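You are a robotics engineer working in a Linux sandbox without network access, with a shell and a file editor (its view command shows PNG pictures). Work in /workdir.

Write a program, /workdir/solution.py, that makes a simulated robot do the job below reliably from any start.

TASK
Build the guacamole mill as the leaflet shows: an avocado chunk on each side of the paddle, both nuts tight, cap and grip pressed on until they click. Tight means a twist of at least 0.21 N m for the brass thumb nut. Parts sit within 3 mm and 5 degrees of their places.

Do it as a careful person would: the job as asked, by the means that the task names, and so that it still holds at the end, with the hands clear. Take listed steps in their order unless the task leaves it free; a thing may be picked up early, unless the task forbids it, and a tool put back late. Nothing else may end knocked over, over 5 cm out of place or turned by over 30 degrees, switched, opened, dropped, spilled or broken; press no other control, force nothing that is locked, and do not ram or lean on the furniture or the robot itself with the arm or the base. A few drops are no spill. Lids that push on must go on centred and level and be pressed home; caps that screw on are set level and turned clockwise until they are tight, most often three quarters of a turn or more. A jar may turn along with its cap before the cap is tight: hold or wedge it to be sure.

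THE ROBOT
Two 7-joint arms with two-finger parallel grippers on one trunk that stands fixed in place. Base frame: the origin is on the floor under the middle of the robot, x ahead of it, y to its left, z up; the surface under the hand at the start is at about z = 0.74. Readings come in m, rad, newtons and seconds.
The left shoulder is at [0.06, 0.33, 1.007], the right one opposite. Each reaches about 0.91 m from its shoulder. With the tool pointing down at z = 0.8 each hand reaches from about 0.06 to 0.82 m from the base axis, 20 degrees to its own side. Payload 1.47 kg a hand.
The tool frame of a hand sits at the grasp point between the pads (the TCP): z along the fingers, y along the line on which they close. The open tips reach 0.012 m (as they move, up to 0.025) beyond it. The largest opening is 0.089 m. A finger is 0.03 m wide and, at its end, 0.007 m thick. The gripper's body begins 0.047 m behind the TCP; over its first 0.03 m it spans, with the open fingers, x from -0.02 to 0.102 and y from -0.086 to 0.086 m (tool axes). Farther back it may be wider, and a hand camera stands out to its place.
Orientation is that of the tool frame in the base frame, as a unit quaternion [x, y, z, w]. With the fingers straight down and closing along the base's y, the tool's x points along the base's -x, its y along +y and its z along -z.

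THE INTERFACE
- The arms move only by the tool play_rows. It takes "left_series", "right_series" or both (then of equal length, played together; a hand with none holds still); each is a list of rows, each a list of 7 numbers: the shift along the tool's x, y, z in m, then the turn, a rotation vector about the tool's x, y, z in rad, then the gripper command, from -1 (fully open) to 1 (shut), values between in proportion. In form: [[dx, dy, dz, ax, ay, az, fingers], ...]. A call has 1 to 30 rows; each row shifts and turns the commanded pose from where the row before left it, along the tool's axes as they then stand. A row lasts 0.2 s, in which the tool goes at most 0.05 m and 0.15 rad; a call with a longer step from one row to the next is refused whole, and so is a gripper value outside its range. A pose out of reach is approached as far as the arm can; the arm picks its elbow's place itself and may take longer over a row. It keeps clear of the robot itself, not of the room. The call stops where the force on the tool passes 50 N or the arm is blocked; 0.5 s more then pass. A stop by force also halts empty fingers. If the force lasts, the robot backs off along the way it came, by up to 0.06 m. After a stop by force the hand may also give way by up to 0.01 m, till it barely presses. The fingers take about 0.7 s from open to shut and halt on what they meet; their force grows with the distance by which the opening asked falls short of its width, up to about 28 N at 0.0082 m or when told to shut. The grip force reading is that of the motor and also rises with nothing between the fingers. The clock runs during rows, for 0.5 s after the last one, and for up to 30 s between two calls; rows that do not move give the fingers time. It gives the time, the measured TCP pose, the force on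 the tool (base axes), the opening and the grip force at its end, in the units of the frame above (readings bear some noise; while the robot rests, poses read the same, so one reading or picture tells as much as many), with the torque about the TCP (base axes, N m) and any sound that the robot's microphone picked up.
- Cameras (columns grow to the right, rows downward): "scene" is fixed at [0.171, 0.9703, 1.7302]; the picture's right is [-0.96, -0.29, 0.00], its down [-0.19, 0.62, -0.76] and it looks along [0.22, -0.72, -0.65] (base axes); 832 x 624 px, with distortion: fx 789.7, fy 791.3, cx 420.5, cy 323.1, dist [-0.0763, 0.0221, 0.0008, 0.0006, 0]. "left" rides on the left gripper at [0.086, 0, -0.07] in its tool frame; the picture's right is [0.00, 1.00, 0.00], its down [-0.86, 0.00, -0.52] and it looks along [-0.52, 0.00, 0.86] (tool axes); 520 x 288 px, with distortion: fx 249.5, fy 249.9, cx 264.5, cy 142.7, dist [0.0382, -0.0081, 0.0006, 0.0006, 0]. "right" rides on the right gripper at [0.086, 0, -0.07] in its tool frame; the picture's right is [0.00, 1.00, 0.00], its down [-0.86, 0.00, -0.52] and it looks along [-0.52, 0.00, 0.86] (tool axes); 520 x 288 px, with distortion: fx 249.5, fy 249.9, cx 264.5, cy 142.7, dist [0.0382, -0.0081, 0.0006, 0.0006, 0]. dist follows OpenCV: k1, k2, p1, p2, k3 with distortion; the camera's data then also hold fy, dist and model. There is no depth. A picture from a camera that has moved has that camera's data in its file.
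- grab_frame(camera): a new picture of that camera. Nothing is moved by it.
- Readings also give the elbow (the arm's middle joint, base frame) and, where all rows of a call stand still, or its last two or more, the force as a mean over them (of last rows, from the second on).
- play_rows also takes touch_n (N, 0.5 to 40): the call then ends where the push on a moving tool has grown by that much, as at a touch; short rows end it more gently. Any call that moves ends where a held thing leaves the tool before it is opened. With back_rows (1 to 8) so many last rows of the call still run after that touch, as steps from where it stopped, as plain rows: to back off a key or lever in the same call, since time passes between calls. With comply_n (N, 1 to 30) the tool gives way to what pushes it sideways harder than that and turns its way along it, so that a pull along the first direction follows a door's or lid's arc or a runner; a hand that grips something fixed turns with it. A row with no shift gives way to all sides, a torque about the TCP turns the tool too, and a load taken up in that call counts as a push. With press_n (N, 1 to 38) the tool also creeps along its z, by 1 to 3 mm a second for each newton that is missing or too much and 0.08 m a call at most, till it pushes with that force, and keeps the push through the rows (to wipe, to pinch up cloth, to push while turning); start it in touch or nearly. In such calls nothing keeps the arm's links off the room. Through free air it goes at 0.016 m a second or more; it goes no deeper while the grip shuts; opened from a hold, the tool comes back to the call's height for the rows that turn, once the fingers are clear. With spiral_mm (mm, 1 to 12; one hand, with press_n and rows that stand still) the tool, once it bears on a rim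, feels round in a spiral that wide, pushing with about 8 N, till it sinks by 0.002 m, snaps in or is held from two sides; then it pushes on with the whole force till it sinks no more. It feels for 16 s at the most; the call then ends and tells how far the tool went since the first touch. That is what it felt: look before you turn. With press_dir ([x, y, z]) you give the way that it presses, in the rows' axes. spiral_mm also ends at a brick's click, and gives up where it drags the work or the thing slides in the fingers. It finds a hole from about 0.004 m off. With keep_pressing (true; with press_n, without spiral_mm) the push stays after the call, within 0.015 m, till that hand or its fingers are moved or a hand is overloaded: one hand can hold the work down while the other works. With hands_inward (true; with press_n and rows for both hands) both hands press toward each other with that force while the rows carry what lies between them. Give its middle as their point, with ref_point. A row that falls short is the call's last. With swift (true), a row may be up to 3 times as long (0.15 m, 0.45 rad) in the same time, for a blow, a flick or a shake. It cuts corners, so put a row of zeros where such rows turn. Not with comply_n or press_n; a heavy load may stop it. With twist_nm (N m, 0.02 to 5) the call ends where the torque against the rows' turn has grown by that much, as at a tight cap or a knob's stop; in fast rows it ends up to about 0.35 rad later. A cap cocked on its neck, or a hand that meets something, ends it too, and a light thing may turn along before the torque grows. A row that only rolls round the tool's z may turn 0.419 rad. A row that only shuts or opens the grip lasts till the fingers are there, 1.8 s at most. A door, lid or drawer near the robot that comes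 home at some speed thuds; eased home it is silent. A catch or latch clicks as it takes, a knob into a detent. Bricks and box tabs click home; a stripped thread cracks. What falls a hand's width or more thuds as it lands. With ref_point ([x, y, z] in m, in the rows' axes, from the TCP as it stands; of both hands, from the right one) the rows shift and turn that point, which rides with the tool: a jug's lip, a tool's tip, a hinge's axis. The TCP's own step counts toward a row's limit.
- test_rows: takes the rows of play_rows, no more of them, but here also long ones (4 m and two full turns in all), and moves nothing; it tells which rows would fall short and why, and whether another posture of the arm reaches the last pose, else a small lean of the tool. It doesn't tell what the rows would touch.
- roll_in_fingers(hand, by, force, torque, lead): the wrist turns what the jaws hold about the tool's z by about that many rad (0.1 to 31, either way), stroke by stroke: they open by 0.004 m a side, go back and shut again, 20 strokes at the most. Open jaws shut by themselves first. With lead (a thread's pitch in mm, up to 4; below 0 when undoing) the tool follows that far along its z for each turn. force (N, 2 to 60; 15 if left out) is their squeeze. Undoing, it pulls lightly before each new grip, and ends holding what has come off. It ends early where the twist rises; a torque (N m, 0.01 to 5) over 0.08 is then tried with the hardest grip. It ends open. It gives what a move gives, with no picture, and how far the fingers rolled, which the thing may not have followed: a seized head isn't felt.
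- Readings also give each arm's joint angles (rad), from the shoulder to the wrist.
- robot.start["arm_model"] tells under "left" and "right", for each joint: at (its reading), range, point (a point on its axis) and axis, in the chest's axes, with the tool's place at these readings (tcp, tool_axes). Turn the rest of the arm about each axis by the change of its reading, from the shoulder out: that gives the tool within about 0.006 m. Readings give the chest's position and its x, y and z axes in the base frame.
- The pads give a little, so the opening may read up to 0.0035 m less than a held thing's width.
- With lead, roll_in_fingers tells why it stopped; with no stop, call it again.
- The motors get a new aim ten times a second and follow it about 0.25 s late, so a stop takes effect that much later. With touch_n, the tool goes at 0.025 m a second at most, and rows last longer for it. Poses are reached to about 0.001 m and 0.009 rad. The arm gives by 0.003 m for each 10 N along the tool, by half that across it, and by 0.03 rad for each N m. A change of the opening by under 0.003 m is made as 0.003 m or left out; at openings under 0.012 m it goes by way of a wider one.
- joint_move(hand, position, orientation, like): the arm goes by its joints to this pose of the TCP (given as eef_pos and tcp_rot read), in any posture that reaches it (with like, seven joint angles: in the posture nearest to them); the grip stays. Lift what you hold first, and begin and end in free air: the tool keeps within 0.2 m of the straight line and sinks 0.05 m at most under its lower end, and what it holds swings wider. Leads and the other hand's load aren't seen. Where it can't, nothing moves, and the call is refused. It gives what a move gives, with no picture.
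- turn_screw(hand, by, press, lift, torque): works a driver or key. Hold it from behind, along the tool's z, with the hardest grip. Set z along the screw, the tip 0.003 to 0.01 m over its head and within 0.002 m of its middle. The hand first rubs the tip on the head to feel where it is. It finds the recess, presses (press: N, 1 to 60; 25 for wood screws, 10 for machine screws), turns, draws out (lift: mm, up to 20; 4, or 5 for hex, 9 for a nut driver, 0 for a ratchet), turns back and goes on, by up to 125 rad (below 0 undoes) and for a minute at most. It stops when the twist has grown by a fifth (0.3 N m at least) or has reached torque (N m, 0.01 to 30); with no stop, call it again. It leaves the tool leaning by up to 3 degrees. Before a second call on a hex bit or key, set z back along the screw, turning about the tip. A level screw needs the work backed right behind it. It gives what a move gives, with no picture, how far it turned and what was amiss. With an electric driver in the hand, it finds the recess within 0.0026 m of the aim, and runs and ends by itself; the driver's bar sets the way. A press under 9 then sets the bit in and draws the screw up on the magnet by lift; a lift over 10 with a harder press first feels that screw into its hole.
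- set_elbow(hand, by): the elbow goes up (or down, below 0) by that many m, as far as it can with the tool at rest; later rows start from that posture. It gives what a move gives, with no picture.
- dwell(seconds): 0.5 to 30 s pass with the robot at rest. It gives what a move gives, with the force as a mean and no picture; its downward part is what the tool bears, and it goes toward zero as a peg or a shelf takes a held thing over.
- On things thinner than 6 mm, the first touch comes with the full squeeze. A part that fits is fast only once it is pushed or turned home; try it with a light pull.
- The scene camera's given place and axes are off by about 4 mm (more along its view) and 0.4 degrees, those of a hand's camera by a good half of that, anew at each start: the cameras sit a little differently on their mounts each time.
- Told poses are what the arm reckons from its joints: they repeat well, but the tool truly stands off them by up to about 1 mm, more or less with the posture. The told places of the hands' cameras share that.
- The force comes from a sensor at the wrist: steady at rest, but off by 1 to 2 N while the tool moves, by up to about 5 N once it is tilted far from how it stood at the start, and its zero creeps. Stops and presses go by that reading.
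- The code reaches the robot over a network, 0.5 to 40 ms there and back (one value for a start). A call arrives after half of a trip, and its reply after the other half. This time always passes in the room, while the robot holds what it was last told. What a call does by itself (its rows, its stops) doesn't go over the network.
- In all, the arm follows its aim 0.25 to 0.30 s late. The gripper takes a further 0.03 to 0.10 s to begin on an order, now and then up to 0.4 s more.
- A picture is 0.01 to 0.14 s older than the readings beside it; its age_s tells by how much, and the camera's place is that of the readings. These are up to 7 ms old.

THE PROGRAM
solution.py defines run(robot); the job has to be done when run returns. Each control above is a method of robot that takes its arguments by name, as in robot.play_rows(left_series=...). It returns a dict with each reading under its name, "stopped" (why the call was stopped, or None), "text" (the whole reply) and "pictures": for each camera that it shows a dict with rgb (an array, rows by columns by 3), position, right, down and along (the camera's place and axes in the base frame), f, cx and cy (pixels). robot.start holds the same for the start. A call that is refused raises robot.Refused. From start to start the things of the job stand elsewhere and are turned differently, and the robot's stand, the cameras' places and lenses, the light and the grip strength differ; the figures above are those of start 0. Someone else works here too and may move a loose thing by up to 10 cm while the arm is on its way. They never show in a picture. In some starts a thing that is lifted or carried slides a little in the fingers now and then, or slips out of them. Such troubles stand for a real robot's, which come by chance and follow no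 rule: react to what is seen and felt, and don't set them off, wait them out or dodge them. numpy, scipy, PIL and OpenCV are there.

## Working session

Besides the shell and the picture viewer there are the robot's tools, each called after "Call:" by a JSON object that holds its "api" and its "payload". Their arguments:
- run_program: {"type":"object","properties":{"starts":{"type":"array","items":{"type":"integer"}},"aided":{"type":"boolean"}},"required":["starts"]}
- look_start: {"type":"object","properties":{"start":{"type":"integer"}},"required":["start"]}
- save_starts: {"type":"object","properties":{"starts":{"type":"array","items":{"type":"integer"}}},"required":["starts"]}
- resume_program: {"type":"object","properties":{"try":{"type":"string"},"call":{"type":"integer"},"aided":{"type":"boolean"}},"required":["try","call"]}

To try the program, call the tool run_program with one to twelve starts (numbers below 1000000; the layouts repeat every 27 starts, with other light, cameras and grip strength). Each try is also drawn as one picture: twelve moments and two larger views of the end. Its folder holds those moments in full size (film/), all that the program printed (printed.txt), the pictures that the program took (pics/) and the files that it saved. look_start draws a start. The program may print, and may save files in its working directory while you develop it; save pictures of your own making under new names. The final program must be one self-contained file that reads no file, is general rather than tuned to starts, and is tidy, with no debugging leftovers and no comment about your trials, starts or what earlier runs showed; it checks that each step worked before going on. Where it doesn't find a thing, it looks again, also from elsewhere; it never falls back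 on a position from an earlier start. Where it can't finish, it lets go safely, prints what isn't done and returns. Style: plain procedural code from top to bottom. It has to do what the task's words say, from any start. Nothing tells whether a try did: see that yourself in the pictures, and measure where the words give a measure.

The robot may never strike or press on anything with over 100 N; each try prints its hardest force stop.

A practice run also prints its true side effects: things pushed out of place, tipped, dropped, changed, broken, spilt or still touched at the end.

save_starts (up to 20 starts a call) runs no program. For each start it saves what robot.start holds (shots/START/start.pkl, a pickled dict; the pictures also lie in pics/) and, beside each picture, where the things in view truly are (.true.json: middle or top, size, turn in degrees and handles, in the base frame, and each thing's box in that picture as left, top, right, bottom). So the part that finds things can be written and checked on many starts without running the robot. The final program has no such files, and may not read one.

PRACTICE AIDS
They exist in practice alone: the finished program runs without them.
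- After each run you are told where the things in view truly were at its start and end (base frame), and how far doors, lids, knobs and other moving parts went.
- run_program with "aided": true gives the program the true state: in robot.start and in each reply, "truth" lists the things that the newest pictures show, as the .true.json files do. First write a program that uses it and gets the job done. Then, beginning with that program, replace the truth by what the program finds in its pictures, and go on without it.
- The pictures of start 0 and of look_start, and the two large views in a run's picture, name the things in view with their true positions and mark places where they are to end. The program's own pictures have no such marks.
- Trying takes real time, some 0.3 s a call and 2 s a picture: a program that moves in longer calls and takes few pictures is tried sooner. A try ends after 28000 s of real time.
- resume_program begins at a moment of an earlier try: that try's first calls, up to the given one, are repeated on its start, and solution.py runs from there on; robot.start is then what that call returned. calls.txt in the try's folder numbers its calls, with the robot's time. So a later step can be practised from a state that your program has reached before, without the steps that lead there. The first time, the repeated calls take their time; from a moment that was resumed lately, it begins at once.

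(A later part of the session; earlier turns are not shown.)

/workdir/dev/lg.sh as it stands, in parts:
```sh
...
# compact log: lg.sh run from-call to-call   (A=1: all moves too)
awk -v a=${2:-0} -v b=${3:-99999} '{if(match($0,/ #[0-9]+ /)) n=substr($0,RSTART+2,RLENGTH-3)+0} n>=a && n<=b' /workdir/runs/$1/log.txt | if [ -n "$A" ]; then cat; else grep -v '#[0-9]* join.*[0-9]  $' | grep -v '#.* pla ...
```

Call:
{"api": "run_program", "payload": {"starts": [220,222,225,226,235,237,217,223,229,232,238,240], "aided": true}}

```text
start 220: the program ran to its end; ended at 972 s after 507 calls; force stops 0; side effects: none; picture: runs/030_start220/film.png
truly, at the start (base frame, m): mill base middle [0.465, 0.0, 0.852], turned -90.0 degrees; little blue bowl middle [0.499, -0.225, 0.78], turned 171.0 degrees; long spacer middle [0.608, -0.086, 0.755], turned 77.0 degrees; short spacer middle [0.562, -0.345, 0.782], turned -66.0 degrees; long spacer middle [0.315, -0.42, 0.789], turned 37.0 degrees; short spacer middle [0.517, -0.473, 0.749], turned -177.0 degrees; hopper deck middle [0.485, 0.29, 0.767], turned -90.0 degrees; steel hopper middle [0.282, 0.384, 0.785], turned 52.0 degrees; sieve disc middle [0.282, 0.202, 0.761], turned -104.0 degrees; mashing paddle middle [0.38, -0.345, 0.816], turned -90.0 degrees; peeled avocado chunk middle [0.372, -0.2, 0.766], turned -90.0 degrees; peeled avocado chunk middle [0.302, -0.2, 0.766], turned -90.0 degrees; bearing bridge middle [0.345, 0.0, 0.768], turned -90.0 degrees; black crank middle [0.28, 0.069, 0.777], turned -90.0 degrees; brass thumb nut middle [0.253, -0.279, 0.759], turned -150.0 degrees; brass thumb nut middle [0.444, -0.405, 0.759], turned -118.0 degrees
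truly, at the end (base frame, m): mill base middle [0.466, 0.0, 0.852], turned -91.0 degrees; little blue bowl middle [0.466, 0.001, 0.802], turned -160.0 degrees; short spacer middle [0.562, -0.345, 0.782], turned -66.0 degrees; long spacer middle [0.468, 0.093, 0.811], turned 76.0 degrees; short spacer middle [0.517, -0.473, 0.749], turned -177.0 degrees; hopper deck middle [0.467, 0.001, 0.855], turned -91.0 degrees; steel hopper middle [0.466, 0.0, 0.876], turned 11.0 degrees; sieve disc middle [0.465, 0.001, 0.856], turned -85.0 degrees; mashing paddle middle [0.38, -0.345, 0.816], turned -90.0 degrees; peeled avocado chunk middle [0.695, -0.371, 0.754], turned -90.0 degrees; peeled avocado chunk middle [0.302, -0.2, 0.766], turned -90.0 degrees; bearing bridge middle [0.327, 0.31, 0.759], turned -90.0 degrees; black crank middle [0.442, -0.011, 0.867], turned -62.0 degrees; brass thumb nut middle [0.253, -0.279, 0.759], turned -150.0 degrees; brass thumb nut middle [0.444, -0.405, 0.759], turned -118.0 degrees; brass shaft cap middle [0.432, -0.017, 0.859], turned 61.0 degrees
Setback: there is no way to move the cap aside.
Setback: FALLEN NOT FOUND.

start 222: the program ran to its end; ended at 914 s after 447 calls; force stops 0; side effects: none; picture: runs/030_start222/film.png
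truly, at the start (base frame, m): mill base middle [0.459, -0.153, 0.852], turned -91.0 degrees; little blue bowl middle [0.481, -0.373, 0.78], turned -91.0 degrees; long spacer middle [0.578, -0.222, 0.777], turned -138.0 degrees; short spacer middle [0.38, -0.57, 0.782], turned 115.0 degrees; long spacer middle [0.511, -0.498, 0.789], turned 63.0 degrees; short spacer middle [0.323, -0.511, 0.782], turned -170.0 degrees; hopper deck middle [0.482, 0.137, 0.767], turned -91.0 degrees; steel hopper middle [0.305, 0.263, 0.785], turned 130.0 degrees; sieve disc middle [0.256, 0.058, 0.761], turned 97.0 degrees; mashing paddle middle [0.37, -0.497, 0.816], turned -91.0 degrees; peeled avocado chunk middle [0.363, -0.352, 0.766], turned -91.0 degrees; peeled avocado chunk middle [0.293, -0.351, 0.766], turned -91.0 degrees; bearing bridge middle [0.339, -0.151, 0.768], turned -91.0 degrees; black crank middle [0.275, -0.082, 0.777], turned -91.0 degrees; brass thumb nut middle [0.325, -0.44, 0.759], turned -111.0 degrees; brass thumb nut middle [0.444, -0.582, 0.759], turned -123.0 degrees
truly, at the end (base frame, m): mill base middle [0.458, -0.152, 0.852], turned -90.0 degrees; little blue bowl middle [0.457, -0.151, 0.802], turned 13.0 degrees; long spacer middle [0.458, -0.244, 0.811], turned -128.0 degrees; short spacer middle [0.38, -0.57, 0.782], turned 115.0 degrees; long spacer middle [0.458, -0.06, 0.811], turned 98.0 degrees; short spacer middle [0.323, -0.511, 0.782], turned -170.0 degrees; hopper deck middle [0.458, -0.151, 0.855], turned -91.0 degrees; steel hopper middle [0.458, -0.151, 0.876], turned 110.0 degrees; sieve disc middle [0.459, -0.15, 0.856], turned 103.0 degrees; mashing paddle middle [0.37, -0.497, 0.816], turned -91.0 degrees; peeled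 avocado chunk middle [0.363, -0.352, 0.766], turned -91.0 degrees; peeled avocado chunk middle [0.496, -0.164, 0.869], turned -106.0 degrees; bearing bridge middle [0.568, -0.255, 0.764], turned 56.0 degrees; black crank middle [0.433, -0.158, 0.867], turned -74.0 degrees; brass thumb nut middle [0.325, -0.44, 0.759], turned -111.0 degrees; brass thumb nut middle [0.444, -0.582, 0.759], turned -123.0 degrees
Setback: the right hand was stopped (right hand): the held thing left the tool; the commanded pose is now the measured one.
Setback: there is no way to move the bridge aside.
Setback: no plan for the test.
Setback: FALLEN NOT FOUND.
Setback: there is no way to move the chunk aside.

start 225: the program ran to its end; ended at 998 s after 522 calls; force stops 0; side effects: none; picture: runs/030_start225/film.png
truly, at the start (base frame, m): mill base middle [0.563, -0.063, 0.852], turned -90.0 degrees; little blue bowl middle [0.589, -0.283, 0.78], turned -90.0 degrees; long spacer middle [0.694, -0.34, 0.777], turned 161.0 degrees; short spacer middle [0.454, -0.489, 0.782], turned 40.0 degrees; long spacer middle [0.655, -0.434, 0.789], turned 71.0 degrees; short spacer middle [0.543, -0.377, 0.782], turned 153.0 degrees; hopper deck middle [0.582, 0.227, 0.767], turned -90.0 degrees; steel hopper middle [0.381, 0.355, 0.785], turned 147.0 degrees; sieve disc middle [0.391, 0.146, 0.761], turned 12.0 degrees; mashing paddle middle [0.48, -0.409, 0.816], turned -90.0 degrees; peeled avocado chunk middle [0.471, -0.264, 0.766], turned -90.0 degrees; peeled avocado chunk middle [0.401, -0.264, 0.766], turned -90.0 degrees; bearing bridge middle [0.443, -0.064, 0.768], turned -90.0 degrees; black crank middle [0.378, 0.005, 0.777], turned -90.0 degrees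; brass thumb nut middle [0.343, -0.455, 0.759], turned -94.0 degrees; brass thumb nut middle [0.356, -0.334, 0.759], turned 148.0 degrees
truly, at the end (base frame, m): mill base middle [0.562, -0.062, 0.852], turned -90.0 degrees; little blue bowl middle [0.561, -0.062, 0.802], turned 14.0 degrees; long spacer middle [0.562, -0.155, 0.811], turned -169.0 degrees; short spacer middle [0.705, -0.292, 0.77], turned 20.0 degrees; long spacer middle [0.563, 0.029, 0.811], turned 81.0 degrees; short spacer middle [0.543, -0.377, 0.782], turned 153.0 degrees; hopper deck middle [0.562, -0.063, 0.855], turned -90.0 degrees; steel hopper middle [0.562, -0.063, 0.876], turned 129.0 degrees; sieve disc middle [0.563, -0.064, 0.856], turned 13.0 degrees; mashing paddle middle [0.48, -0.409, 0.816], turned -90.0 degrees; peeled avocado chunk middle [0.573, -0.275, 0.766], turned 0.0 degrees; peeled avocado chunk middle [0.401, -0.264, 0.766], turned -90.0 degrees; bearing bridge middle [0.411, 0.246, 0.759], turned -90.0 degrees; black crank middle [0.562, -0.059, 0.863], turned -72.0 degrees; brass thumb nut middle [0.357, -0.334, 0.759], turned 148.0 degrees; brass shaft cap middle [0.535, -0.064, 0.859], turned -73.0 degrees
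Setback: there is no way to move the cap aside.
Setback: FALLEN NOT FOUND.

start 226: the program ran to its end; ended at 920 s after 481 calls; force stops 0; side effects: none; picture: runs/030_start226/film.png
truly, at the start (base frame, m): mill base middle [0.613, -0.1, 0.852], turned -89.0 degrees; little blue bowl middle [0.661, -0.302, 0.78], turned 13.0 degrees; long spacer middle [0.72, -0.416, 0.789], turned 176.0 degrees; short spacer middle [0.523, -0.355, 0.782], turned -6.0 degrees; long spacer middle [0.601, -0.463, 0.789], turned 8.0 degrees; short spacer middle [0.41, -0.387, 0.782], turned 1.0 degrees; hopper deck middle [0.627, 0.19, 0.767], turned -89.0 degrees; steel hopper middle [0.452, 0.267, 0.785], turned 177.0 degrees; sieve disc middle [0.459, 0.101, 0.761], turned -89.0 degrees; mashing paddle middle [0.536, -0.447, 0.816], turned -89.0 degrees; peeled avocado chunk middle [0.524, -0.302, 0.766], turned -89.0 degrees; peeled avocado chunk middle [0.454, -0.304, 0.766], turned -89.0 degrees; bearing bridge middle [0.493, -0.103, 0.768], turned -89.0 degrees; black crank middle [0.427, -0.035, 0.777], turned -89.0 degrees; brass thumb nut middle [0.431, -0.497, 0.759], turned 14.0 degrees; brass thumb nut middle [0.481, -0.439, 0.759], turned 54.0 degrees
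truly, at the end (base frame, m): mill base middle [0.613, -0.1, 0.852], turned -89.0 degrees; little blue bowl middle [0.612, -0.098, 0.802], turned 118.0 degrees; short spacer middle [0.523, -0.355, 0.782], turned -6.0 degrees; long spacer middle [0.611, -0.007, 0.811], turned 52.0 degrees; short spacer middle [0.497, -0.258, 0.761], turned -34.0 degrees; hopper deck middle [0.613, -0.099, 0.855], turned -89.0 degrees; steel hopper middle [0.614, -0.098, 0.876], turned 141.0 degrees; sieve disc middle [0.615, -0.098, 0.856], turned -111.0 degrees; mashing paddle middle [0.536, -0.447, 0.816], turned -89.0 degrees; peeled avocado chunk middle [0.512, -0.31, 0.766], turned -69.0 degrees; peeled avocado chunk middle [0.454, -0.304, 0.766], turned -89.0 degrees; bearing bridge middle [0.622, -0.268, 0.759], turned 180.0 degrees; black crank middle [0.613, -0.119, 0.882], turned -4.0 degrees; brass thumb nut middle [0.431, -0.497, 0.759], turned 14.0 degrees; brass thumb nut middle [0.542, -0.291, 0.766], turned 36.0 degrees; brass shaft cap middle [0.594, -0.12, 0.859], turned 79.0 degrees
Setback: there is no way to move the bridge aside.
Setback: there is no way to move the cap aside.
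Setback: FALLEN NOT FOUND.
Setback: no plan for the test.
Setback: there is no way to move the short spacer aside.
Setback: no plan for the test.
Setback: FALLEN NOT FOUND.

start 235: the program ran to its end; ended at 919 s after 450 calls; force stops 0; side effects: none; picture: runs/030_start235/film.png
truly, at the start (base frame, m): mill base middle [0.565, -0.1, 0.852], turned -90.0 degrees; little blue bowl middle [0.59, -0.32, 0.78], turned -90.0 degrees; long spacer middle [0.631, -0.418, 0.789], turned -170.0 degrees; short spacer middle [0.428, -0.411, 0.782], turned 72.0 degrees; long spacer middle [0.584, -0.527, 0.789], turned -116.0 degrees; short spacer middle [0.558, -0.466, 0.782], turned -6.0 degrees; hopper deck middle [0.585, 0.19, 0.767], turned -90.0 degrees; steel hopper middle [0.413, 0.274, 0.785], turned -97.0 degrees; sieve disc middle [0.368, 0.096, 0.761], turned 141.0 degrees; mashing paddle middle [0.48, -0.445, 0.816], turned -90.0 degrees; peeled avocado chunk middle [0.472, -0.3, 0.766], turned -90.0 degrees; peeled avocado chunk middle [0.402, -0.3, 0.766], turned -90.0 degrees; bearing bridge middle [0.445, -0.1, 0.768], turned -90.0 degrees; black crank middle [0.38, -0.031, 0.777], turned -90.0 degrees; brass thumb nut middle [0.407, -0.503, 0.759], turned -160.0 degrees; brass thumb nut middle [0.366, -0.452, 0.759], turned 5.0 degrees
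truly, at the end (base frame, m): mill base middle [0.565, -0.1, 0.852], turned -90.0 degrees; little blue bowl middle [0.59, -0.32, 0.78], turned -90.0 degrees; long spacer middle [0.631, -0.418, 0.789], turned -170.0 degrees; short spacer middle [0.428, -0.411, 0.782], turned 72.0 degrees; long spacer middle [0.585, -0.318, 0.795], turned -155.0 degrees; short spacer middle [0.558, -0.466, 0.782], turned -6.0 degrees; hopper deck middle [0.585, 0.19, 0.767], turned -90.0 degrees; steel hopper middle [0.413, 0.274, 0.785], turned -97.0 degrees; sieve disc middle [0.368, 0.096, 0.761], turned 141.0 degrees; mashing paddle middle [0.713, -0.399, 0.804], turned -90.0 degrees; peeled avocado chunk middle [0.556, -0.108, 0.791], turned -78.0 degrees; peeled avocado chunk middle [0.402, -0.3, 0.766], turned -90.0 degrees; bearing bridge middle [0.508, -0.11, 0.781], turned -90.0 degrees; black crank middle [0.48, -0.073, 0.772], turned -91.0 degrees; brass thumb nut middle [0.407, -0.503, 0.759], turned -160.0 degrees; brass thumb nut middle [0.492, -0.588, 0.747], turned 111.0 degrees
Setback: there is no way to move the crank aside.
Setback: the right hand was stopped in row 2 (right hand): the held thing left the tool; the commanded pose is now the measured one.
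Setback: FALLEN NOT FOUND.
Setback: no plan for the test.
Setback: FALLEN NOT FOUND.
Setback: no plan for the test.
Setback: FALLEN NOT FOUND.
Setback: no plan for the test.

start 237: the program ran to its end; ended at 938 s after 463 calls; force stops 0; side effects: none; picture: runs/030_start237/film.png
truly, at the start (base frame, m): mill base middle [0.515, 0.0, 0.852], turned -90.0 degrees; little blue bowl middle [0.568, -0.208, 0.78], turned -19.0 degrees; long spacer middle [0.551, -0.309, 0.789], turned -85.0 degrees; short spacer middle [0.393, -0.349, 0.782], turned 68.0 degrees; long spacer middle [0.459, -0.248, 0.789], turned 15.0 degrees; short spacer middle [0.28, -0.267, 0.77], turned -63.0 degrees; hopper deck middle [0.535, 0.29, 0.767], turned -90.0 degrees; steel hopper middle [0.367, 0.414, 0.785], turned -88.0 degrees; sieve disc middle [0.365, 0.205, 0.761], turned -90.0 degrees; mashing paddle middle [0.43, -0.345, 0.816], turned -90.0 degrees; peeled avocado chunk middle [0.422, -0.2, 0.766], turned -90.0 degrees; peeled avocado chunk middle [0.352, -0.2, 0.766], turned -90.0 degrees; bearing bridge middle [0.395, 0.0, 0.768], turned -90.0 degrees; black crank middle [0.33, 0.069, 0.777], turned -90.0 degrees; brass thumb nut middle [0.474, -0.395, 0.759], turned 83.0 degrees; brass thumb nut middle [0.36, -0.401, 0.759], turned -37.0 degrees
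truly, at the end (base frame, m): mill base middle [0.515, 0.0, 0.852], turned -90.0 degrees; little blue bowl middle [0.568, -0.208, 0.78], turned -19.0 degrees; long spacer middle [0.551, -0.309, 0.789], turned -85.0 degrees; short spacer middle [0.393, -0.349, 0.782], turned 68.0 degrees; long spacer middle [0.307, -0.459, 0.777], turned 8.0 degrees; short spacer middle [0.28, -0.267, 0.77], turned -63.0 degrees; hopper deck middle [0.535, 0.29, 0.767], turned -90.0 degrees; steel hopper middle [0.498, 0.102, 0.807], turned -91.0 degrees; sieve disc middle [0.365, 0.205, 0.761], turned -90.0 degrees; mashing paddle middle [0.636, -0.458, 0.804], turned -90.0 degrees; peeled avocado chunk middle [0.696, -0.357, 0.754], turned -90.0 degrees; peeled avocado chunk middle [0.352, -0.2, 0.766], turned -90.0 degrees; bearing bridge middle [0.466, 0.471, 0.747], turned 0.0 degrees; black crank middle [0.431, 0.026, 0.772], turned -90.0 degrees; brass thumb nut middle [0.474, -0.395, 0.759], turned 83.0 degrees; brass thumb nut middle [0.412, -0.173, 0.759], turned 167.0 degrees
Setback: there is no way to move the grip aside.
Setback: the fingers met something on their way to the crank.
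Setback: the fingers met something on their way to the nut.
Setback: there is no way to move the hopper aside.

start 217: the program ran to its end; ended at 874 s after 429 calls; force stops 0; side effects: mill chunk0 is still touched; picture: runs/030_start217/film.png
truly, at the start (base frame, m): mill base middle [0.564, -0.042, 0.852], turned -91.0 degrees; little blue bowl middle [0.586, -0.262, 0.78], turned -91.0 degrees; long spacer middle [0.652, -0.375, 0.789], turned 166.0 degrees; short spacer middle [0.38, -0.291, 0.782], turned -165.0 degrees; long spacer middle [0.439, -0.461, 0.789], turned -133.0 degrees; short spacer middle [0.481, -0.309, 0.782], turned -48.0 degrees; hopper deck middle [0.587, 0.248, 0.767], turned -91.0 degrees; steel hopper middle [0.418, 0.31, 0.785], turned -91.0 degrees; sieve disc middle [0.416, 0.165, 0.761], turned -91.0 degrees; mashing paddle middle [0.474, -0.386, 0.816], turned -91.0 degrees; peeled avocado chunk middle [0.468, -0.241, 0.766], turned -91.0 degrees; peeled avocado chunk middle [0.398, -0.24, 0.766], turned -91.0 degrees; bearing bridge middle [0.444, -0.04, 0.768], turned -91.0 degrees; black crank middle [0.38, 0.029, 0.777], turned -91.0 degrees; brass thumb nut middle [0.326, -0.333, 0.752], turned 25.0 degrees; brass thumb nut middle [0.558, -0.404, 0.759], turned -177.0 degrees
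truly, at the end (base frame, m): mill base middle [0.564, -0.043, 0.852], turned -91.0 degrees; little blue bowl middle [0.586, -0.263, 0.78], turned -91.0 degrees; short spacer middle [0.379, -0.291, 0.782], turned -165.0 degrees; long spacer middle [0.426, -0.498, 0.777], turned -129.0 degrees; short spacer middle [0.48, -0.271, 0.761], turned -3.0 degrees; hopper deck middle [0.587, 0.247, 0.767], turned -91.0 degrees; steel hopper middle [0.418, 0.309, 0.785], turned -91.0 degrees; sieve disc middle [0.416, 0.164, 0.761], turned -91.0 degrees; mashing paddle middle [0.385, -0.438, 0.76], turned -54.0 degrees; peeled avocado chunk middle [0.583, -0.11, 0.85], turned 78.0 degrees; peeled avocado chunk middle [0.397, -0.241, 0.766], turned -91.0 degrees; bearing bridge middle [0.508, -0.05, 0.783], turned -99.0 degrees; black crank middle [0.479, -0.018, 0.771], turned -91.0 degrees; brass thumb nut middle [0.326, -0.334, 0.752], turned 21.0 degrees; brass shaft cap middle [0.434, -0.036, 0.761], turned 63.0 degrees; green crank grip middle [0.366, -0.17, 0.764], turned -69.0 degrees
Setback: there is no way to move the crank aside.
Setback: FALLEN NOT FOUND.
Setback: no plan for the test.
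Setback: FALLEN NOT FOUND.
Setback: no plan for the test.
Setback: there is no way to move the cap aside.
Setback: no clear route for the right hand.
Setback: no clear route for the right hand.
Setback: no clear route for the right hand.
Setback: no clear route for the right hand.
Setback: no clear route for the right hand.
Setback: no clear route for the right hand.
Setback: no clear route for the right hand.
Setback: no clear route for the right hand.

start 223: the program ran to its end; ended at 914 s after 475 calls; force stops 0; side effects: none; picture: runs/030_start223/film.png
truly, at the start (base frame, m): mill base middle [0.615, -0.05, 0.852], turned -90.0 degrees; little blue bowl middle [0.64, -0.27, 0.78], turned -90.0 degrees; long spacer middle [0.749, -0.305, 0.777], turned -47.0 degrees; short spacer middle [0.423, -0.432, 0.782], turned -33.0 degrees; long spacer middle [0.7, -0.46, 0.789], turned -161.0 degrees; short spacer middle [0.636, -0.459, 0.782], turned 44.0 degrees; hopper deck middle [0.635, 0.24, 0.767], turned -90.0 degrees; steel hopper middle [0.431, 0.337, 0.785], turned -98.0 degrees; sieve disc middle [0.423, 0.155, 0.761], turned -77.0 degrees; mashing paddle middle [0.53, -0.395, 0.816], turned -90.0 degrees; peeled avocado chunk middle [0.522, -0.25, 0.766], turned -90.0 degrees; peeled avocado chunk middle [0.452, -0.25, 0.766], turned -90.0 degrees; bearing bridge middle [0.495, -0.05, 0.768], turned -90.0 degrees; black crank middle [0.43, 0.019, 0.777], turned -90.0 degrees; brass thumb nut middle [0.449, -0.339, 0.759], turned -19.0 degrees; brass thumb nut middle [0.38, -0.329, 0.749], turned 80.0 degrees
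truly, at the end (base frame, m): mill base middle [0.615, -0.05, 0.852], turned -90.0 degrees; little blue bowl middle [0.613, -0.05, 0.802], turned 15.0 degrees; long spacer middle [0.615, 0.042, 0.811], turned -27.0 degrees; short spacer middle [0.636, -0.459, 0.782], turned 44.0 degrees; hopper deck middle [0.615, -0.05, 0.855], turned -90.0 degrees; steel hopper middle [0.615, -0.049, 0.876], turned -114.0 degrees; sieve disc middle [0.615, -0.049, 0.856], turned -76.0 degrees; mashing paddle middle [0.53, -0.395, 0.816], turned -90.0 degrees; peeled avocado chunk middle [0.623, -0.272, 0.766], turned 0.0 degrees; peeled avocado chunk middle [0.452, -0.25, 0.766], turned -90.0 degrees; bearing bridge middle [0.495, 0.151, 0.759], turned -90.0 degrees; black crank middle [0.595, -0.061, 0.876], turned -61.0 degrees; brass thumb nut middle [0.449, -0.339, 0.759], turned -19.0 degrees; green crank grip middle [0.428, -0.083, 0.764], turned 123.0 degrees; long bamboo board middle [0.555, -0.05, 0.754], turned -90.0 degrees; mill leaflet middle [0.888, -0.029, 0.873], turned -99.0 degrees
Setback: FALLEN NOT FOUND.
Setback: FALLEN NOT FOUND.

start 229: the program ran to its end; ended at 1019 s after 484 calls; force stops 0; side effects: mill hopper was dropped, not set down; mill bridge was dropped, not set down; mill paddle was dropped, not set down; mill nut1 was dropped, not set down; picture: runs/030_start229/film.png
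truly, at the start (base frame, m): mill base middle [0.515, 0.0, 0.852], turned -90.0 degrees; little blue bowl middle [0.54, -0.22, 0.78], turned -90.0 degrees; long spacer middle [0.593, -0.327, 0.789], turned -39.0 degrees; short spacer middle [0.483, -0.427, 0.782], turned -166.0 degrees; long spacer middle [0.33, -0.314, 0.789], turned -144.0 degrees; short spacer middle [0.315, -0.254, 0.782], turned 44.0 degrees; hopper deck middle [0.535, 0.29, 0.767], turned -90.0 degrees; steel hopper middle [0.347, 0.415, 0.785], turned -46.0 degrees; sieve disc middle [0.329, 0.206, 0.761], turned -107.0 degrees; mashing paddle middle [0.43, -0.345, 0.816], turned -90.0 degrees; peeled avocado chunk middle [0.421, -0.2, 0.766], turned -90.0 degrees; peeled avocado chunk middle [0.351, -0.2, 0.766], turned -90.0 degrees; bearing bridge middle [0.395, 0.0, 0.768], turned -90.0 degrees; black crank middle [0.33, 0.069, 0.777], turned -90.0 degrees; brass thumb nut middle [0.282, -0.408, 0.753], turned -121.0 degrees; brass thumb nut middle [0.34, -0.402, 0.759], turned 34.0 degrees
truly, at the end (base frame, m): mill base middle [0.515, 0.0, 0.852], turned -90.0 degrees; little blue bowl middle [0.54, -0.22, 0.78], turned -90.0 degrees; long spacer middle [0.593, -0.327, 0.789], turned -39.0 degrees; short spacer middle [0.483, -0.427, 0.782], turned -166.0 degrees; long spacer middle [0.604, -0.5, 0.777], turned -98.0 degrees; short spacer middle [0.315, -0.254, 0.782], turned 44.0 degrees; hopper deck middle [0.536, 0.29, 0.767], turned -89.0 degrees; steel hopper middle [0.409, 0.148, 0.814], turned 9.0 degrees; sieve disc middle [0.329, 0.206, 0.761], turned -107.0 degrees; mashing paddle middle [0.508, -0.295, 0.76], turned -108.0 degrees; peeled avocado chunk middle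 [0.481, -0.172, 0.762], turned -174.0 degrees; peeled avocado chunk middle [0.387, -0.072, 0.771], turned 84.0 degrees; bearing bridge middle [0.493, -0.01, 0.796], turned -90.0 degrees; black crank middle [0.457, 0.052, 0.79], turned -149.0 degrees; brass thumb nut middle [0.282, -0.408, 0.752], turned -121.0 degrees; brass thumb nut middle [0.387, -0.19, 0.759], turned 150.0 degrees
Setback: there is no way to move the crank aside.
Setback: there is no way to move the chunk aside.
Setback: there is no way to move the paddle aside.
Setback: there is no way to move the nut aside.
Setback: FALLEN NOT FOUND.
Setback: FALLEN NOT FOUND.
Setback: no plan for the test.
Setback: there is no way to move the cap aside.
Setback: the chunk does not sit in the fingers as it should.

start 232: the program ran to its end; ended at 981 s after 483 calls; force stops 0; side effects: mill chunk1 on the floor; picture: runs/030_start232/film.png
truly, at the start (base frame, m): mill base middle [0.565, -0.05, 0.852], turned -90.0 degrees; little blue bowl middle [0.59, -0.27, 0.78], turned -90.0 degrees; long spacer middle [0.682, -0.194, 0.777], turned -6.0 degrees; short spacer middle [0.356, -0.346, 0.782], turned -46.0 degrees; long spacer middle [0.525, -0.369, 0.789], turned 159.0 degrees; short spacer middle [0.514, -0.518, 0.749], turned 177.0 degrees; hopper deck middle [0.585, 0.24, 0.767], turned -90.0 degrees; steel hopper middle [0.415, 0.3, 0.785], turned -90.0 degrees; sieve disc middle [0.415, 0.155, 0.761], turned -90.0 degrees; mashing paddle middle [0.48, -0.395, 0.816], turned -90.0 degrees; peeled avocado chunk middle [0.472, -0.25, 0.766], turned -90.0 degrees; peeled avocado chunk middle [0.402, -0.25, 0.766], turned -90.0 degrees; bearing bridge middle [0.445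, -0.05, 0.768], turned -90.0 degrees; black crank middle [0.38, 0.019, 0.777], turned -90.0 degrees; brass thumb nut middle [0.679, -0.434, 0.752], turned -143.0 degrees; brass thumb nut middle [0.372, -0.446, 0.759], turned 138.0 degrees
truly, at the end (base frame, m): mill base middle [0.565, -0.05, 0.852], turned -90.0 degrees; little blue bowl middle [0.564, -0.051, 0.802], turned -18.0 degrees; long spacer middle [0.566, -0.142, 0.811], turned 6.0 degrees; short spacer middle [0.354, -0.308, 0.782], turned -57.0 degrees; long spacer middle [0.566, 0.042, 0.811], turned -163.0 degrees; hopper deck middle [0.585, 0.24, 0.767], turned -90.0 degrees; steel hopper middle [0.415, 0.3, 0.785], turned -90.0 degrees; sieve disc middle [0.415, 0.155, 0.761], turned -90.0 degrees; mashing paddle middle [0.48, -0.395, 0.816], turned -90.0 degrees; peeled avocado chunk middle [0.472, -0.249, 0.766], turned -90.0 degrees; bearing bridge middle [0.522, -0.036, 0.837], turned -92.0 degrees; black crank middle [0.557, -0.048, 0.811], turned -105.0 degrees; brass thumb nut middle [0.375, -0.398, 0.767], turned 179.0 degrees; brass shaft cap middle [0.581, -0.042, 0.789], turned -104.0 degrees; green crank grip middle [0.493, -0.2, 0.764], turned -72.0 degrees; long bamboo board middle [0.505, -0.05, 0.754], turned -90.0 degrees
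Setback: there is no way to move the grip aside.
Setback: there is no way to move the grip aside.
Setback: there is no way to move the grip aside.
Setback: there is no way to move the grip aside.
Setback: FALLEN NOT FOUND.
Setback: there is no way to move the cap aside.
Setback: FALLEN NOT FOUND.
Setback: FALLEN NOT FOUND.
Setback: no plan for the test.

start 238: the program ran to its end; ended at 930 s after 470 calls; force stops 0; side effects: none; picture: runs/030_start238/film.png
truly, at the start (base frame, m): mill base middle [0.565, -0.15, 0.852], turned -90.0 degrees; little blue bowl middle [0.59, -0.37, 0.78], turned -90.0 degrees; long spacer middle [0.712, -0.427, 0.777], turned -77.0 degrees; short spacer middle [0.482, -0.619, 0.749], turned 180.0 degrees; long spacer middle [0.659, -0.624, 0.749], turned 5.0 degrees; short spacer middle [0.523, -0.562, 0.782], turned 138.0 degrees; hopper deck middle [0.585, 0.14, 0.767], turned -90.0 degrees; steel hopper middle [0.416, 0.267, 0.785], turned 99.0 degrees; sieve disc middle [0.386, 0.08, 0.761], turned 128.0 degrees; mashing paddle middle [0.48, -0.495, 0.816], turned -90.0 degrees; peeled avocado chunk middle [0.472, -0.35, 0.766], turned -90.0 degrees; peeled avocado chunk middle [0.402, -0.35, 0.766], turned -90.0 degrees; bearing bridge middle [0.445, -0.15, 0.768], turned -90.0 degrees; black crank middle [0.38, -0.081, 0.777], turned -90.0 degrees; brass thumb nut middle [0.436, -0.554, 0.759], turned -85.0 degrees; brass thumb nut middle [0.382, -0.452, 0.759], turned 11.0 degrees
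truly, at the end (base frame, m): mill base middle [0.565, -0.15, 0.852], turned -90.0 degrees; little blue bowl middle [0.566, -0.149, 0.802], turned 29.0 degrees; long spacer middle [0.566, -0.058, 0.811], turned -25.0 degrees; short spacer middle [0.482, -0.619, 0.749], turned 180.0 degrees; long spacer middle [0.564, -0.242, 0.811], turned 173.0 degrees; short spacer middle [0.713, -0.416, 0.77], turned 96.0 degrees; hopper deck middle [0.565, -0.15, 0.855], turned -90.0 degrees; steel hopper middle [0.565, -0.151, 0.876], turned 82.0 degrees; sieve disc middle [0.566, -0.15, 0.856], turned 98.0 degrees; mashing paddle middle [0.48, -0.495, 0.816], turned -90.0 degrees; peeled avocado chunk middle [0.57, -0.117, 0.87], turned 75.0 degrees; peeled avocado chunk middle [0.402, -0.35, 0.766], turned -90.0 degrees; bearing bridge middle [0.413, 0.164, 0.759], turned -90.0 degrees; black crank middle [0.55, -0.172, 0.868], turned -34.0 degrees; brass thumb nut middle [0.436, -0.554, 0.759], turned -85.0 degrees; brass thumb nut middle [0.382, -0.452, 0.759], turned 11.0 degrees
Setback: no plan for the test.
Setback: FALLEN NOT FOUND.
Setback: FALLEN NOT FOUND.

start 240: the program ran to its end; ended at 959 s after 505 calls; force stops 0; side effects: none; picture: runs/030_start240/film.png
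truly, at the start (base frame, m): mill base middle [0.51, -0.059, 0.852], turned -90.0 degrees; little blue bowl middle [0.521, -0.264, 0.78], turned -104.0 degrees; long spacer middle [0.67, -0.32, 0.777], turned -93.0 degrees; short spacer middle [0.57, -0.407, 0.782], turned -80.0 degrees; long spacer middle [0.294, -0.473, 0.789], turned 94.0 degrees; short spacer middle [0.299, -0.337, 0.782], turned 172.0 degrees; hopper deck middle [0.531, 0.231, 0.767], turned -90.0 degrees; steel hopper middle [0.351, 0.352, 0.785], turned 85.0 degrees; sieve disc middle [0.318, 0.135, 0.761], turned 0.0 degrees; mashing paddle middle [0.424, -0.403, 0.816], turned -90.0 degrees; peeled avocado chunk middle [0.416, -0.258, 0.766], turned -90.0 degrees; peeled avocado chunk middle [0.346, -0.258, 0.766], turned -90.0 degrees; bearing bridge middle [0.39, -0.058, 0.768], turned -90.0 degrees; black crank middle [0.325, 0.011, 0.777], turned -90.0 degrees; brass thumb nut middle [0.391, -0.484, 0.759], turned 91.0 degrees; brass thumb nut middle [0.344, -0.338, 0.759], turned -98.0 degrees
truly, at the end (base frame, m): mill base middle [0.51, -0.059, 0.852], turned -90.0 degrees; little blue bowl middle [0.511, -0.058, 0.802], turned -40.0 degrees; short spacer middle [0.53, -0.558, 0.77], turned -112.0 degrees; long spacer middle [0.511, 0.033, 0.811], turned -170.0 degrees; short spacer middle [0.299, -0.337, 0.782], turned 172.0 degrees; hopper deck middle [0.51, -0.058, 0.855], turned -90.0 degrees; steel hopper middle [0.51, -0.058, 0.876], turned 57.0 degrees; sieve disc middle [0.51, -0.058, 0.856], turned -16.0 degrees; mashing paddle middle [0.424, -0.403, 0.816], turned -90.0 degrees; peeled avocado chunk middle [0.7, -0.457, 0.754], turned -90.0 degrees; peeled avocado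 chunk middle [0.346, -0.258, 0.766], turned -90.0 degrees; bearing bridge middle [0.632, -0.459, 0.747], turned 88.0 degrees; black crank middle [0.491, -0.073, 0.875], turned -54.0 degrees; brass thumb nut middle [0.391, -0.484, 0.759], turned 91.0 degrees; brass thumb nut middle [0.344, -0.338, 0.759], turned -98.0 degrees; brass shaft cap middle [0.475, -0.077, 0.859], turned -152.0 degrees
Setback: the right hand was stopped in row 1 (right hand): the held thing left the tool; the commanded pose is now the measured one.
Setback: there is no way to move the cap aside.
Setback: FALLEN NOT FOUND.
```

```bash
cd /workdir; for d in runs/030_*; do echo "== $d"; grep -h "DROP\|RECOVERED\|SETBACK\| search " $d/log.txt | sed 's/np.float64//g; s/array//g; s/  */ /g; s/(\[/[/g; s/\])/]/g; s/((/(/g; s/the commanded pose.*//; s/there is no way to move/NOWAY/' | cut -c1-140 | awk '{printf "%s%s", ($2=="DROP" ? "\n" : " |"), $0}'; echo; done | sed 's/| *[0-9.]* search [a-z]*\( spacer\)\?/|/g; s/| *[0-9.]* SETBACK/| !/g; s/| *[0-9.]* RECOVERED [a-z ]*/| OK/g'
```

```text
== runs/030_start217

 118.5 DROP crank [0.4644 0.0159 0.982 ] 0.45 | [(0.75, [ 0.4746, -0.0185, 0.7669], 0, None)] | ! NOWAY the crank aside 
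 211.3 DROP chunk [ 0.5094 -0.1554 0.8972] 0.42 | [(0.85, [ 0.3983, -0.2385, 0.7665], 0, None), (0.72, [ 0.483 , -0.2834, 0.7665], 0, None)] | OK
 312.3 DROP nut [ 0.5593 -0.3629 0.8872] 0.11 | [(0.75, [ 0.3274, -0.3316, 0.7507], 51, None), (0.42, [ 0.5794, -0.3249, 0.759 ], 0, None)] | ! FALLEN NOT FOUND 
 402.8 DROP long spacer [ 0.5038 -0.2461 0.9829] 0.51 | [(0.87, [ 0.6534, -0.374 , 0.7893], 0, None), (0.82, [ 0.5041, -0.2453, 0.7894], 0, None)] | OK| ! no plan for the test 
 543.8 DROP bridge [ 0.5051 -0.0407 0.9813] 0.51 | [] | ! FALLEN NOT FOUND  | ! no plan for the test 
 686.3 DROP cap [ 0.4328 -0.0362 0.9698] 0.4 | [(0.48, [ 0.346 , -0.3324, 0.8285], 46, True)] | ! NOWAY the cap aside 
 762.1 DROP chunk [ 0.5845 -0.104 0.9836] 0.85 | [(0.85, [ 0.398 , -0.2394, 0.7669], 1, True), (0.55, [ 0.5844, -0.1085, 0.7894], 2, True)] | ! no clear route for the right hand  | ! no clear route for the right hand  | ! no clear route for the right hand  | ! no clear route for the right hand  | ! no clear route for the right hand  | ! no clear route for the right hand  | ! no clear route for the right hand  | ! no clear route for the right hand 
== runs/030_start220

 569.3 DROP bridge [ 0.5199 -0.1084 0.9823] 0.77 | [(0.9, [ 0.5375, -0.1882, 0.759 ], 0, None)] | OK
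 707.0 DROP cap [ 0.4424 -0.0203 0.9808] 0.86 | [(0.48, [ 0.2781, -0.2848, 0.88 ], 166, True)] | ! NOWAY the cap aside 
 789.8 DROP crank [0.4501 0.0081 0.9805] 0.92 | [] | ! FALLEN NOT FOUND 
 876.2 DROP chunk [ 0.4248 -0.0925 0.9818] 0.54 | [(0.86, [ 0.3019, -0.1997, 0.7648], 3, True), (0.63, [ 0.4235, -0.0946, 0.8759], 0, True)] | OK
== runs/030_start222
 | ! the right hand was stopped (right hand): the held thing left the tool;  | [(0.63, [ 0.5055, -0.3407, 0.7608], 90, None)]
 606.1 DROP bridge [ 0.4983 -0.2383 0.983 ] 0.77 | [(0.65, [ 0.5679, -0.2563, 0.766 ], 17, True)] | ! NOWAY the bridge aside  | ! no plan for the test 
 759.3 DROP crank [ 0.4308 -0.1372 0.9814] 0.86 | [] | ! FALLEN NOT FOUND 
 847.3 DROP chunk [ 0.4445 -0.1695 0.9812] 0.92 | [(0.83, [ 0.3635, -0.3523, 0.7665], 0, None), (0.51, [ 0.4952, -0.163 , 0.8675], 161, True)] | ! NOWAY the chunk aside 
== runs/030_start223

 492.9 DROP bridge [ 0.6092 -0.1095 0.9834] 0.77 | [(0.77, [ 0.609 , -0.1097, 0.9164], 1, True)] | OK
 626.1 DROP cap [ 0.5848 -0.0761 0.982 ] 0.86 | [] | ! FALLEN NOT FOUND 
 709.0 DROP crank [ 0.5997 -0.0415 0.9821] 0.92 | [] | ! FALLEN NOT FOUND 
 804.5 DROP chunk [ 0.5721 -0.1439 0.9822] 0.54 | [(0.87, [ 0.4509, -0.2501, 0.766 ], 2, True), (0.64, [ 0.5726, -0.1428, 0.8764], 1, True)] | OK
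== runs/030_start225

 487.1 DROP bridge [ 0.5981 -0.1255 0.9824] 0.77 | [(0.86, [ 0.6433, -0.2442, 0.7592], 0, None)] | OK
 611.4 DROP cap [ 0.5315 -0.0653 0.9825] 0.86 | [(0.46, [ 0.3748, -0.3414, 0.8504], 38, True)] | ! NOWAY the cap aside 
 693.3 DROP crank [ 0.5473 -0.0541 0.9818] 0.92 | [] | ! FALLEN NOT FOUND 
 786.5 DROP chunk [ 0.5217 -0.1554 0.9813] 0.54 | [(0.84, [ 0.4013, -0.264 , 0.7674], 1, True), (0.59, [ 0.523 , -0.1581, 0.8813], 92, True)] | OK
 917.9 DROP short spacer [ 0.5037 -0.2967 0.9822] 0.45 | [(0.93, [ 0.5039, -0.2961, 0.782 ], 0, None), (0.93, [ 0.5434, -0.3771, 0.7819], 0, None)] | OK
== runs/030_start226

 508.6 DROP bridge [ 0.6224 -0.2143 0.9826] 0.77 | [(0.89, [ 0.6223, -0.2679, 0.7592], 0, None)] | ! NOWAY the bridge aside 
 587.5 DROP cap [ 0.5825 -0.1135 0.9815] 0.86 | [(0.5, [ 0.4807, -0.4406, 0.7608], 90, None)] | ! NOWAY the cap aside 
 668.1 DROP crank [ 0.5977 -0.091 0.9806] 0.92 | [] | ! FALLEN NOT FOUND  | ! no plan for the test 
 765.2 DROP short spacer [ 0.5203 -0.2315 0.9823] 0.54 | [(0.91, [ 0.523 , -0.3552, 0.782 ], 0, None), (0.86, [ 0.4973, -0.2579, 0.7616], 90, None)] | ! NOWAY the short spacer aside  | ! no plan for the test 
 866.3 DROP nut [ 0.5417 -0.2853 0.9836] 0.45 | [(0.85, [ 0.4316, -0.4968, 0.759 ], 0, None)] | ! FALLEN NOT FOUND 
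== runs/030_start229

 114.5 DROP crank [0.4115 0.0563 0.9809] 0.45 | [(0.53, [0.4488, 0.0453, 0.7809], 148, True)] | ! NOWAY the crank aside 
 219.2 DROP chunk [ 0.4615 -0.1158 0.9002] 0.42 | [(0.84, [ 0.3515, -0.2 , 0.7665], 0, None), (0.45, [ 0.48 , -0.1725, 0.7665], 0, None)] | ! NOWAY the chunk aside 
 291.3 DROP paddle [ 0.4388 -0.3058 0.8874] 0.11 | [(0.64, [ 0.4625, -0.2804, 0.7618], 100, True)] | ! NOWAY the paddle aside 
 374.1 DROP nut [ 0.4302 -0.1955 0.9831] 0.51 | [(0.71, [ 0.387 , -0.1891, 0.7589], 0, None), (0.67, [ 0.2834, -0.4072, 0.752 ], 46, None)] | ! NOWAY the nut aside 
 451.7 DROP long spacer [ 0.4241 -0.1533 0.9822] 0.51 | [(0.85, [ 0.593 , -0.3262, 0.7894], 0, None), (0.8, [ 0.3412, -0.1261, 0.7617], 90, None)] | OK
 584.4 DROP hopper [0.4141 0.2474 0.9712] 0.4 | [] | ! FALLEN NOT FOUND 
 696.3 DROP bridge [ 0.4962 -0.0014 0.9837] 0.85 | [] | ! FALLEN NOT FOUND  | ! no plan for the test 
 818.0 DROP cap [0.445 0.0175 0.9812] 0.69 | [(0.75, [0.3273, 0.2052, 0.7608], 90, None)] | ! NOWAY the cap aside 
 923.8 DROP chunk [ 0.3879 -0.157 0.8992] 0.21 | [(0.71, [ 0.3862, -0.0671, 0.7666], 0, None), (0.46, [ 0.4793, -0.174 , 0.7664], 0, None)] | ! the chunk does not sit in the fingers as it should 
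== runs/030_start232
 | ! NOWAY the grip aside  | ! NOWAY the grip aside  | ! NOWAY the grip aside  | ! NOWAY the grip aside 
 372.7 DROP bridge [ 0.5379 -0.0488 0.9814] 0.77 | [] | ! FALLEN NOT FOUND 
 478.8 DROP cap [ 0.539 -0.0694 0.9807] 0.86 | [(0.46, [ 0.3971, -0.4081, 0.9064], 37, True)] | ! NOWAY the cap aside 
 560.5 DROP crank [ 0.5503 -0.0415 0.9808] 0.92 | [] | ! FALLEN NOT FOUND 
 670.6 DROP chunk [ 0.4909 -0.1429 0.9813] 0.54 | [(0.84, [ 0.4713, -0.2497, 0.7664], 0, None)] | ! FALLEN NOT FOUND 
 762.9 DROP short spacer [ 0.4507 -0.2111 0.9827] 0.45 | [(0.88, [ 0.4511, -0.211 , 0.7819], 0, None), (0.85, [ 0.513 , -0.5178, 0.7497], 90, None)] | OK| ! no plan for the test 
 885.8 DROP nut [ 0.4537 -0.2784 0.8978] 0.42 | [(0.82, [ 0.4332, -0.306 , 0.7589], 180, None), (0.74, [ 0.678, -0.434, 0.752], 47, None)] | OK
== runs/030_start235

 110.2 DROP crank [ 0.4635 -0.0443 0.9812] 0.45 | [(0.68, [ 0.4756, -0.0752, 0.758 ], 0, None)] | ! NOWAY the crank aside  | ! the right hand was stopped in row 2 (right hand): the held thing left the tool; 
 240.6 DROP paddle [ 0.5163 -0.3003 0.8981] 0.42 | [(0.77, [ 0.5169, -0.3002, 0.7658], 0, None)] | OK
 336.9 DROP nut [ 0.3892 -0.4123 0.887 ] 0.11 | [(0.88, [ 0.4075, -0.5029, 0.7589], 0, None), (0.78, [ 0.3911, -0.4122, 0.759 ], 0, None)] | OK
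 431.3 DROP long spacer [ 0.5747 -0.3082 0.9825] 0.51 | [(0.84, [ 0.6311, -0.419 , 0.7892], 0, None)] | ! FALLEN NOT FOUND  | ! no plan for the test 
 562.5 DROP bridge [ 0.5084 -0.1004 0.9815] 0.51 | [] | ! FALLEN NOT FOUND  | ! no plan for the test 
 692.6 DROP cap [ 0.4354 -0.1185 0.9697] 0.4 | [(0.55, [ 0.4376, -0.1211, 0.761 ], 0, None)] | OK
 835.9 DROP chunk [ 0.552 -0.1302 0.9818] 0.85 | [(0.86, [ 0.4024, -0.3006, 0.7655], 2, True)] | ! FALLEN NOT FOUND  | ! no plan for the test 
== runs/030_start237

 101.7 DROP grip [ 0.3748 -0.0145 0.9813] 0.45 | [(0.88, [ 0.4248, -0.0625, 0.7647], 90, None)] | ! NOWAY the grip aside 
 199.9 DROP crank [0.4084 0.058 0.8969] 0.42 | [(0.74, [0.4075, 0.0295, 0.7671], 0, None)] | ! the fingers met something on their way to the crank 
 300.8 DROP chunk [ 0.4324 -0.1786 0.8851] 0.11 | [(0.85, [ 0.3517, -0.2003, 0.7665], 0, None), (0.81, [ 0.4335, -0.187 , 0.7666], 0, None)] | OK
 401.3 DROP paddle [ 0.4728 -0.1676 0.983 ] 0.51 | [(0.79, [ 0.4741, -0.1672, 0.7658], 0, None)] | OK
 507.7 DROP nut [ 0.4397 -0.1952 0.9821] 0.51 | [(0.91, [ 0.474 , -0.3944, 0.7589], 0, None), (0.7, [ 0.4118, -0.1733, 0.7589], 180, None)] | ! the fingers met something on their way to the nut 
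 625.9 DROP long spacer [ 0.4805 -0.1491 0.971 ] 0.4 | [(0.85, [ 0.5508, -0.3094, 0.7893], 0, None), (0.82, [ 0.4807, -0.1495, 0.7894], 0, None)] | OK
 735.9 DROP hopper [0.4923 0.0608 0.9811] 0.85 | [(0.67, [0.464 , 0.1123, 0.8333], 19, True)] | ! NOWAY the hopper aside 
 839.8 DROP bridge [ 0.4278 -0.0001 0.8505] 0.28 | [(0.87, [0.3921, 0.0047, 0.768 ], 0, None)] | OK
== runs/030_start238

 531.8 DROP bridge [ 0.5596 -0.2107 0.982 ] 0.77 | [(0.71, [ 0.5593, -0.2105, 0.916 ], 0, True)] | OK| ! no plan for the test 
 676.6 DROP crank [ 0.539 -0.1356 0.9818] 0.86 | [] | ! FALLEN NOT FOUND 
 774.2 DROP chunk [ 0.5591 -0.1668 0.9816] 0.92 | [(0.81, [ 0.4014, -0.3495, 0.7664], 0, None)] | ! FALLEN NOT FOUND 
 852.5 DROP short spacer [ 0.5453 -0.3397 0.9829] 0.54 | [(0.94, [ 0.5449, -0.3394, 0.7818], 0, None), (0.88, [ 0.4815, -0.6184, 0.7497], 90, None)] | OK
== runs/030_start240
 | ! the right hand was stopped in row 1 (right hand): the held thing left the tool;  | [(0.89, [ 0.6315, -0.4597, 0.7466], 0, None)]
 572.6 DROP cap [ 0.4782 -0.0764 0.9829] 0.86 | [(0.67, [ 0.3483, -0.3399, 0.8177], 134, True)] | ! NOWAY the cap aside 
 663.1 DROP crank [ 0.4948 -0.0511 0.9816] 0.92 | [] | ! FALLEN NOT FOUND 
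 759.3 DROP chunk [ 0.4673 -0.1519 0.9819] 0.54 | [(0.87, [ 0.3452, -0.2587, 0.7654], 3, True), (0.57, [ 0.4685, -0.1501, 0.8762], 5, True)] | OK
 878.1 DROP short spacer [ 0.5413 -0.2492 0.9813] 0.45 | [(0.93, [ 0.5288, -0.2826, 0.7616], 90, None), (0.9, [ 0.2987, -0.3371, 0.7819], 0, None)] | OK
```

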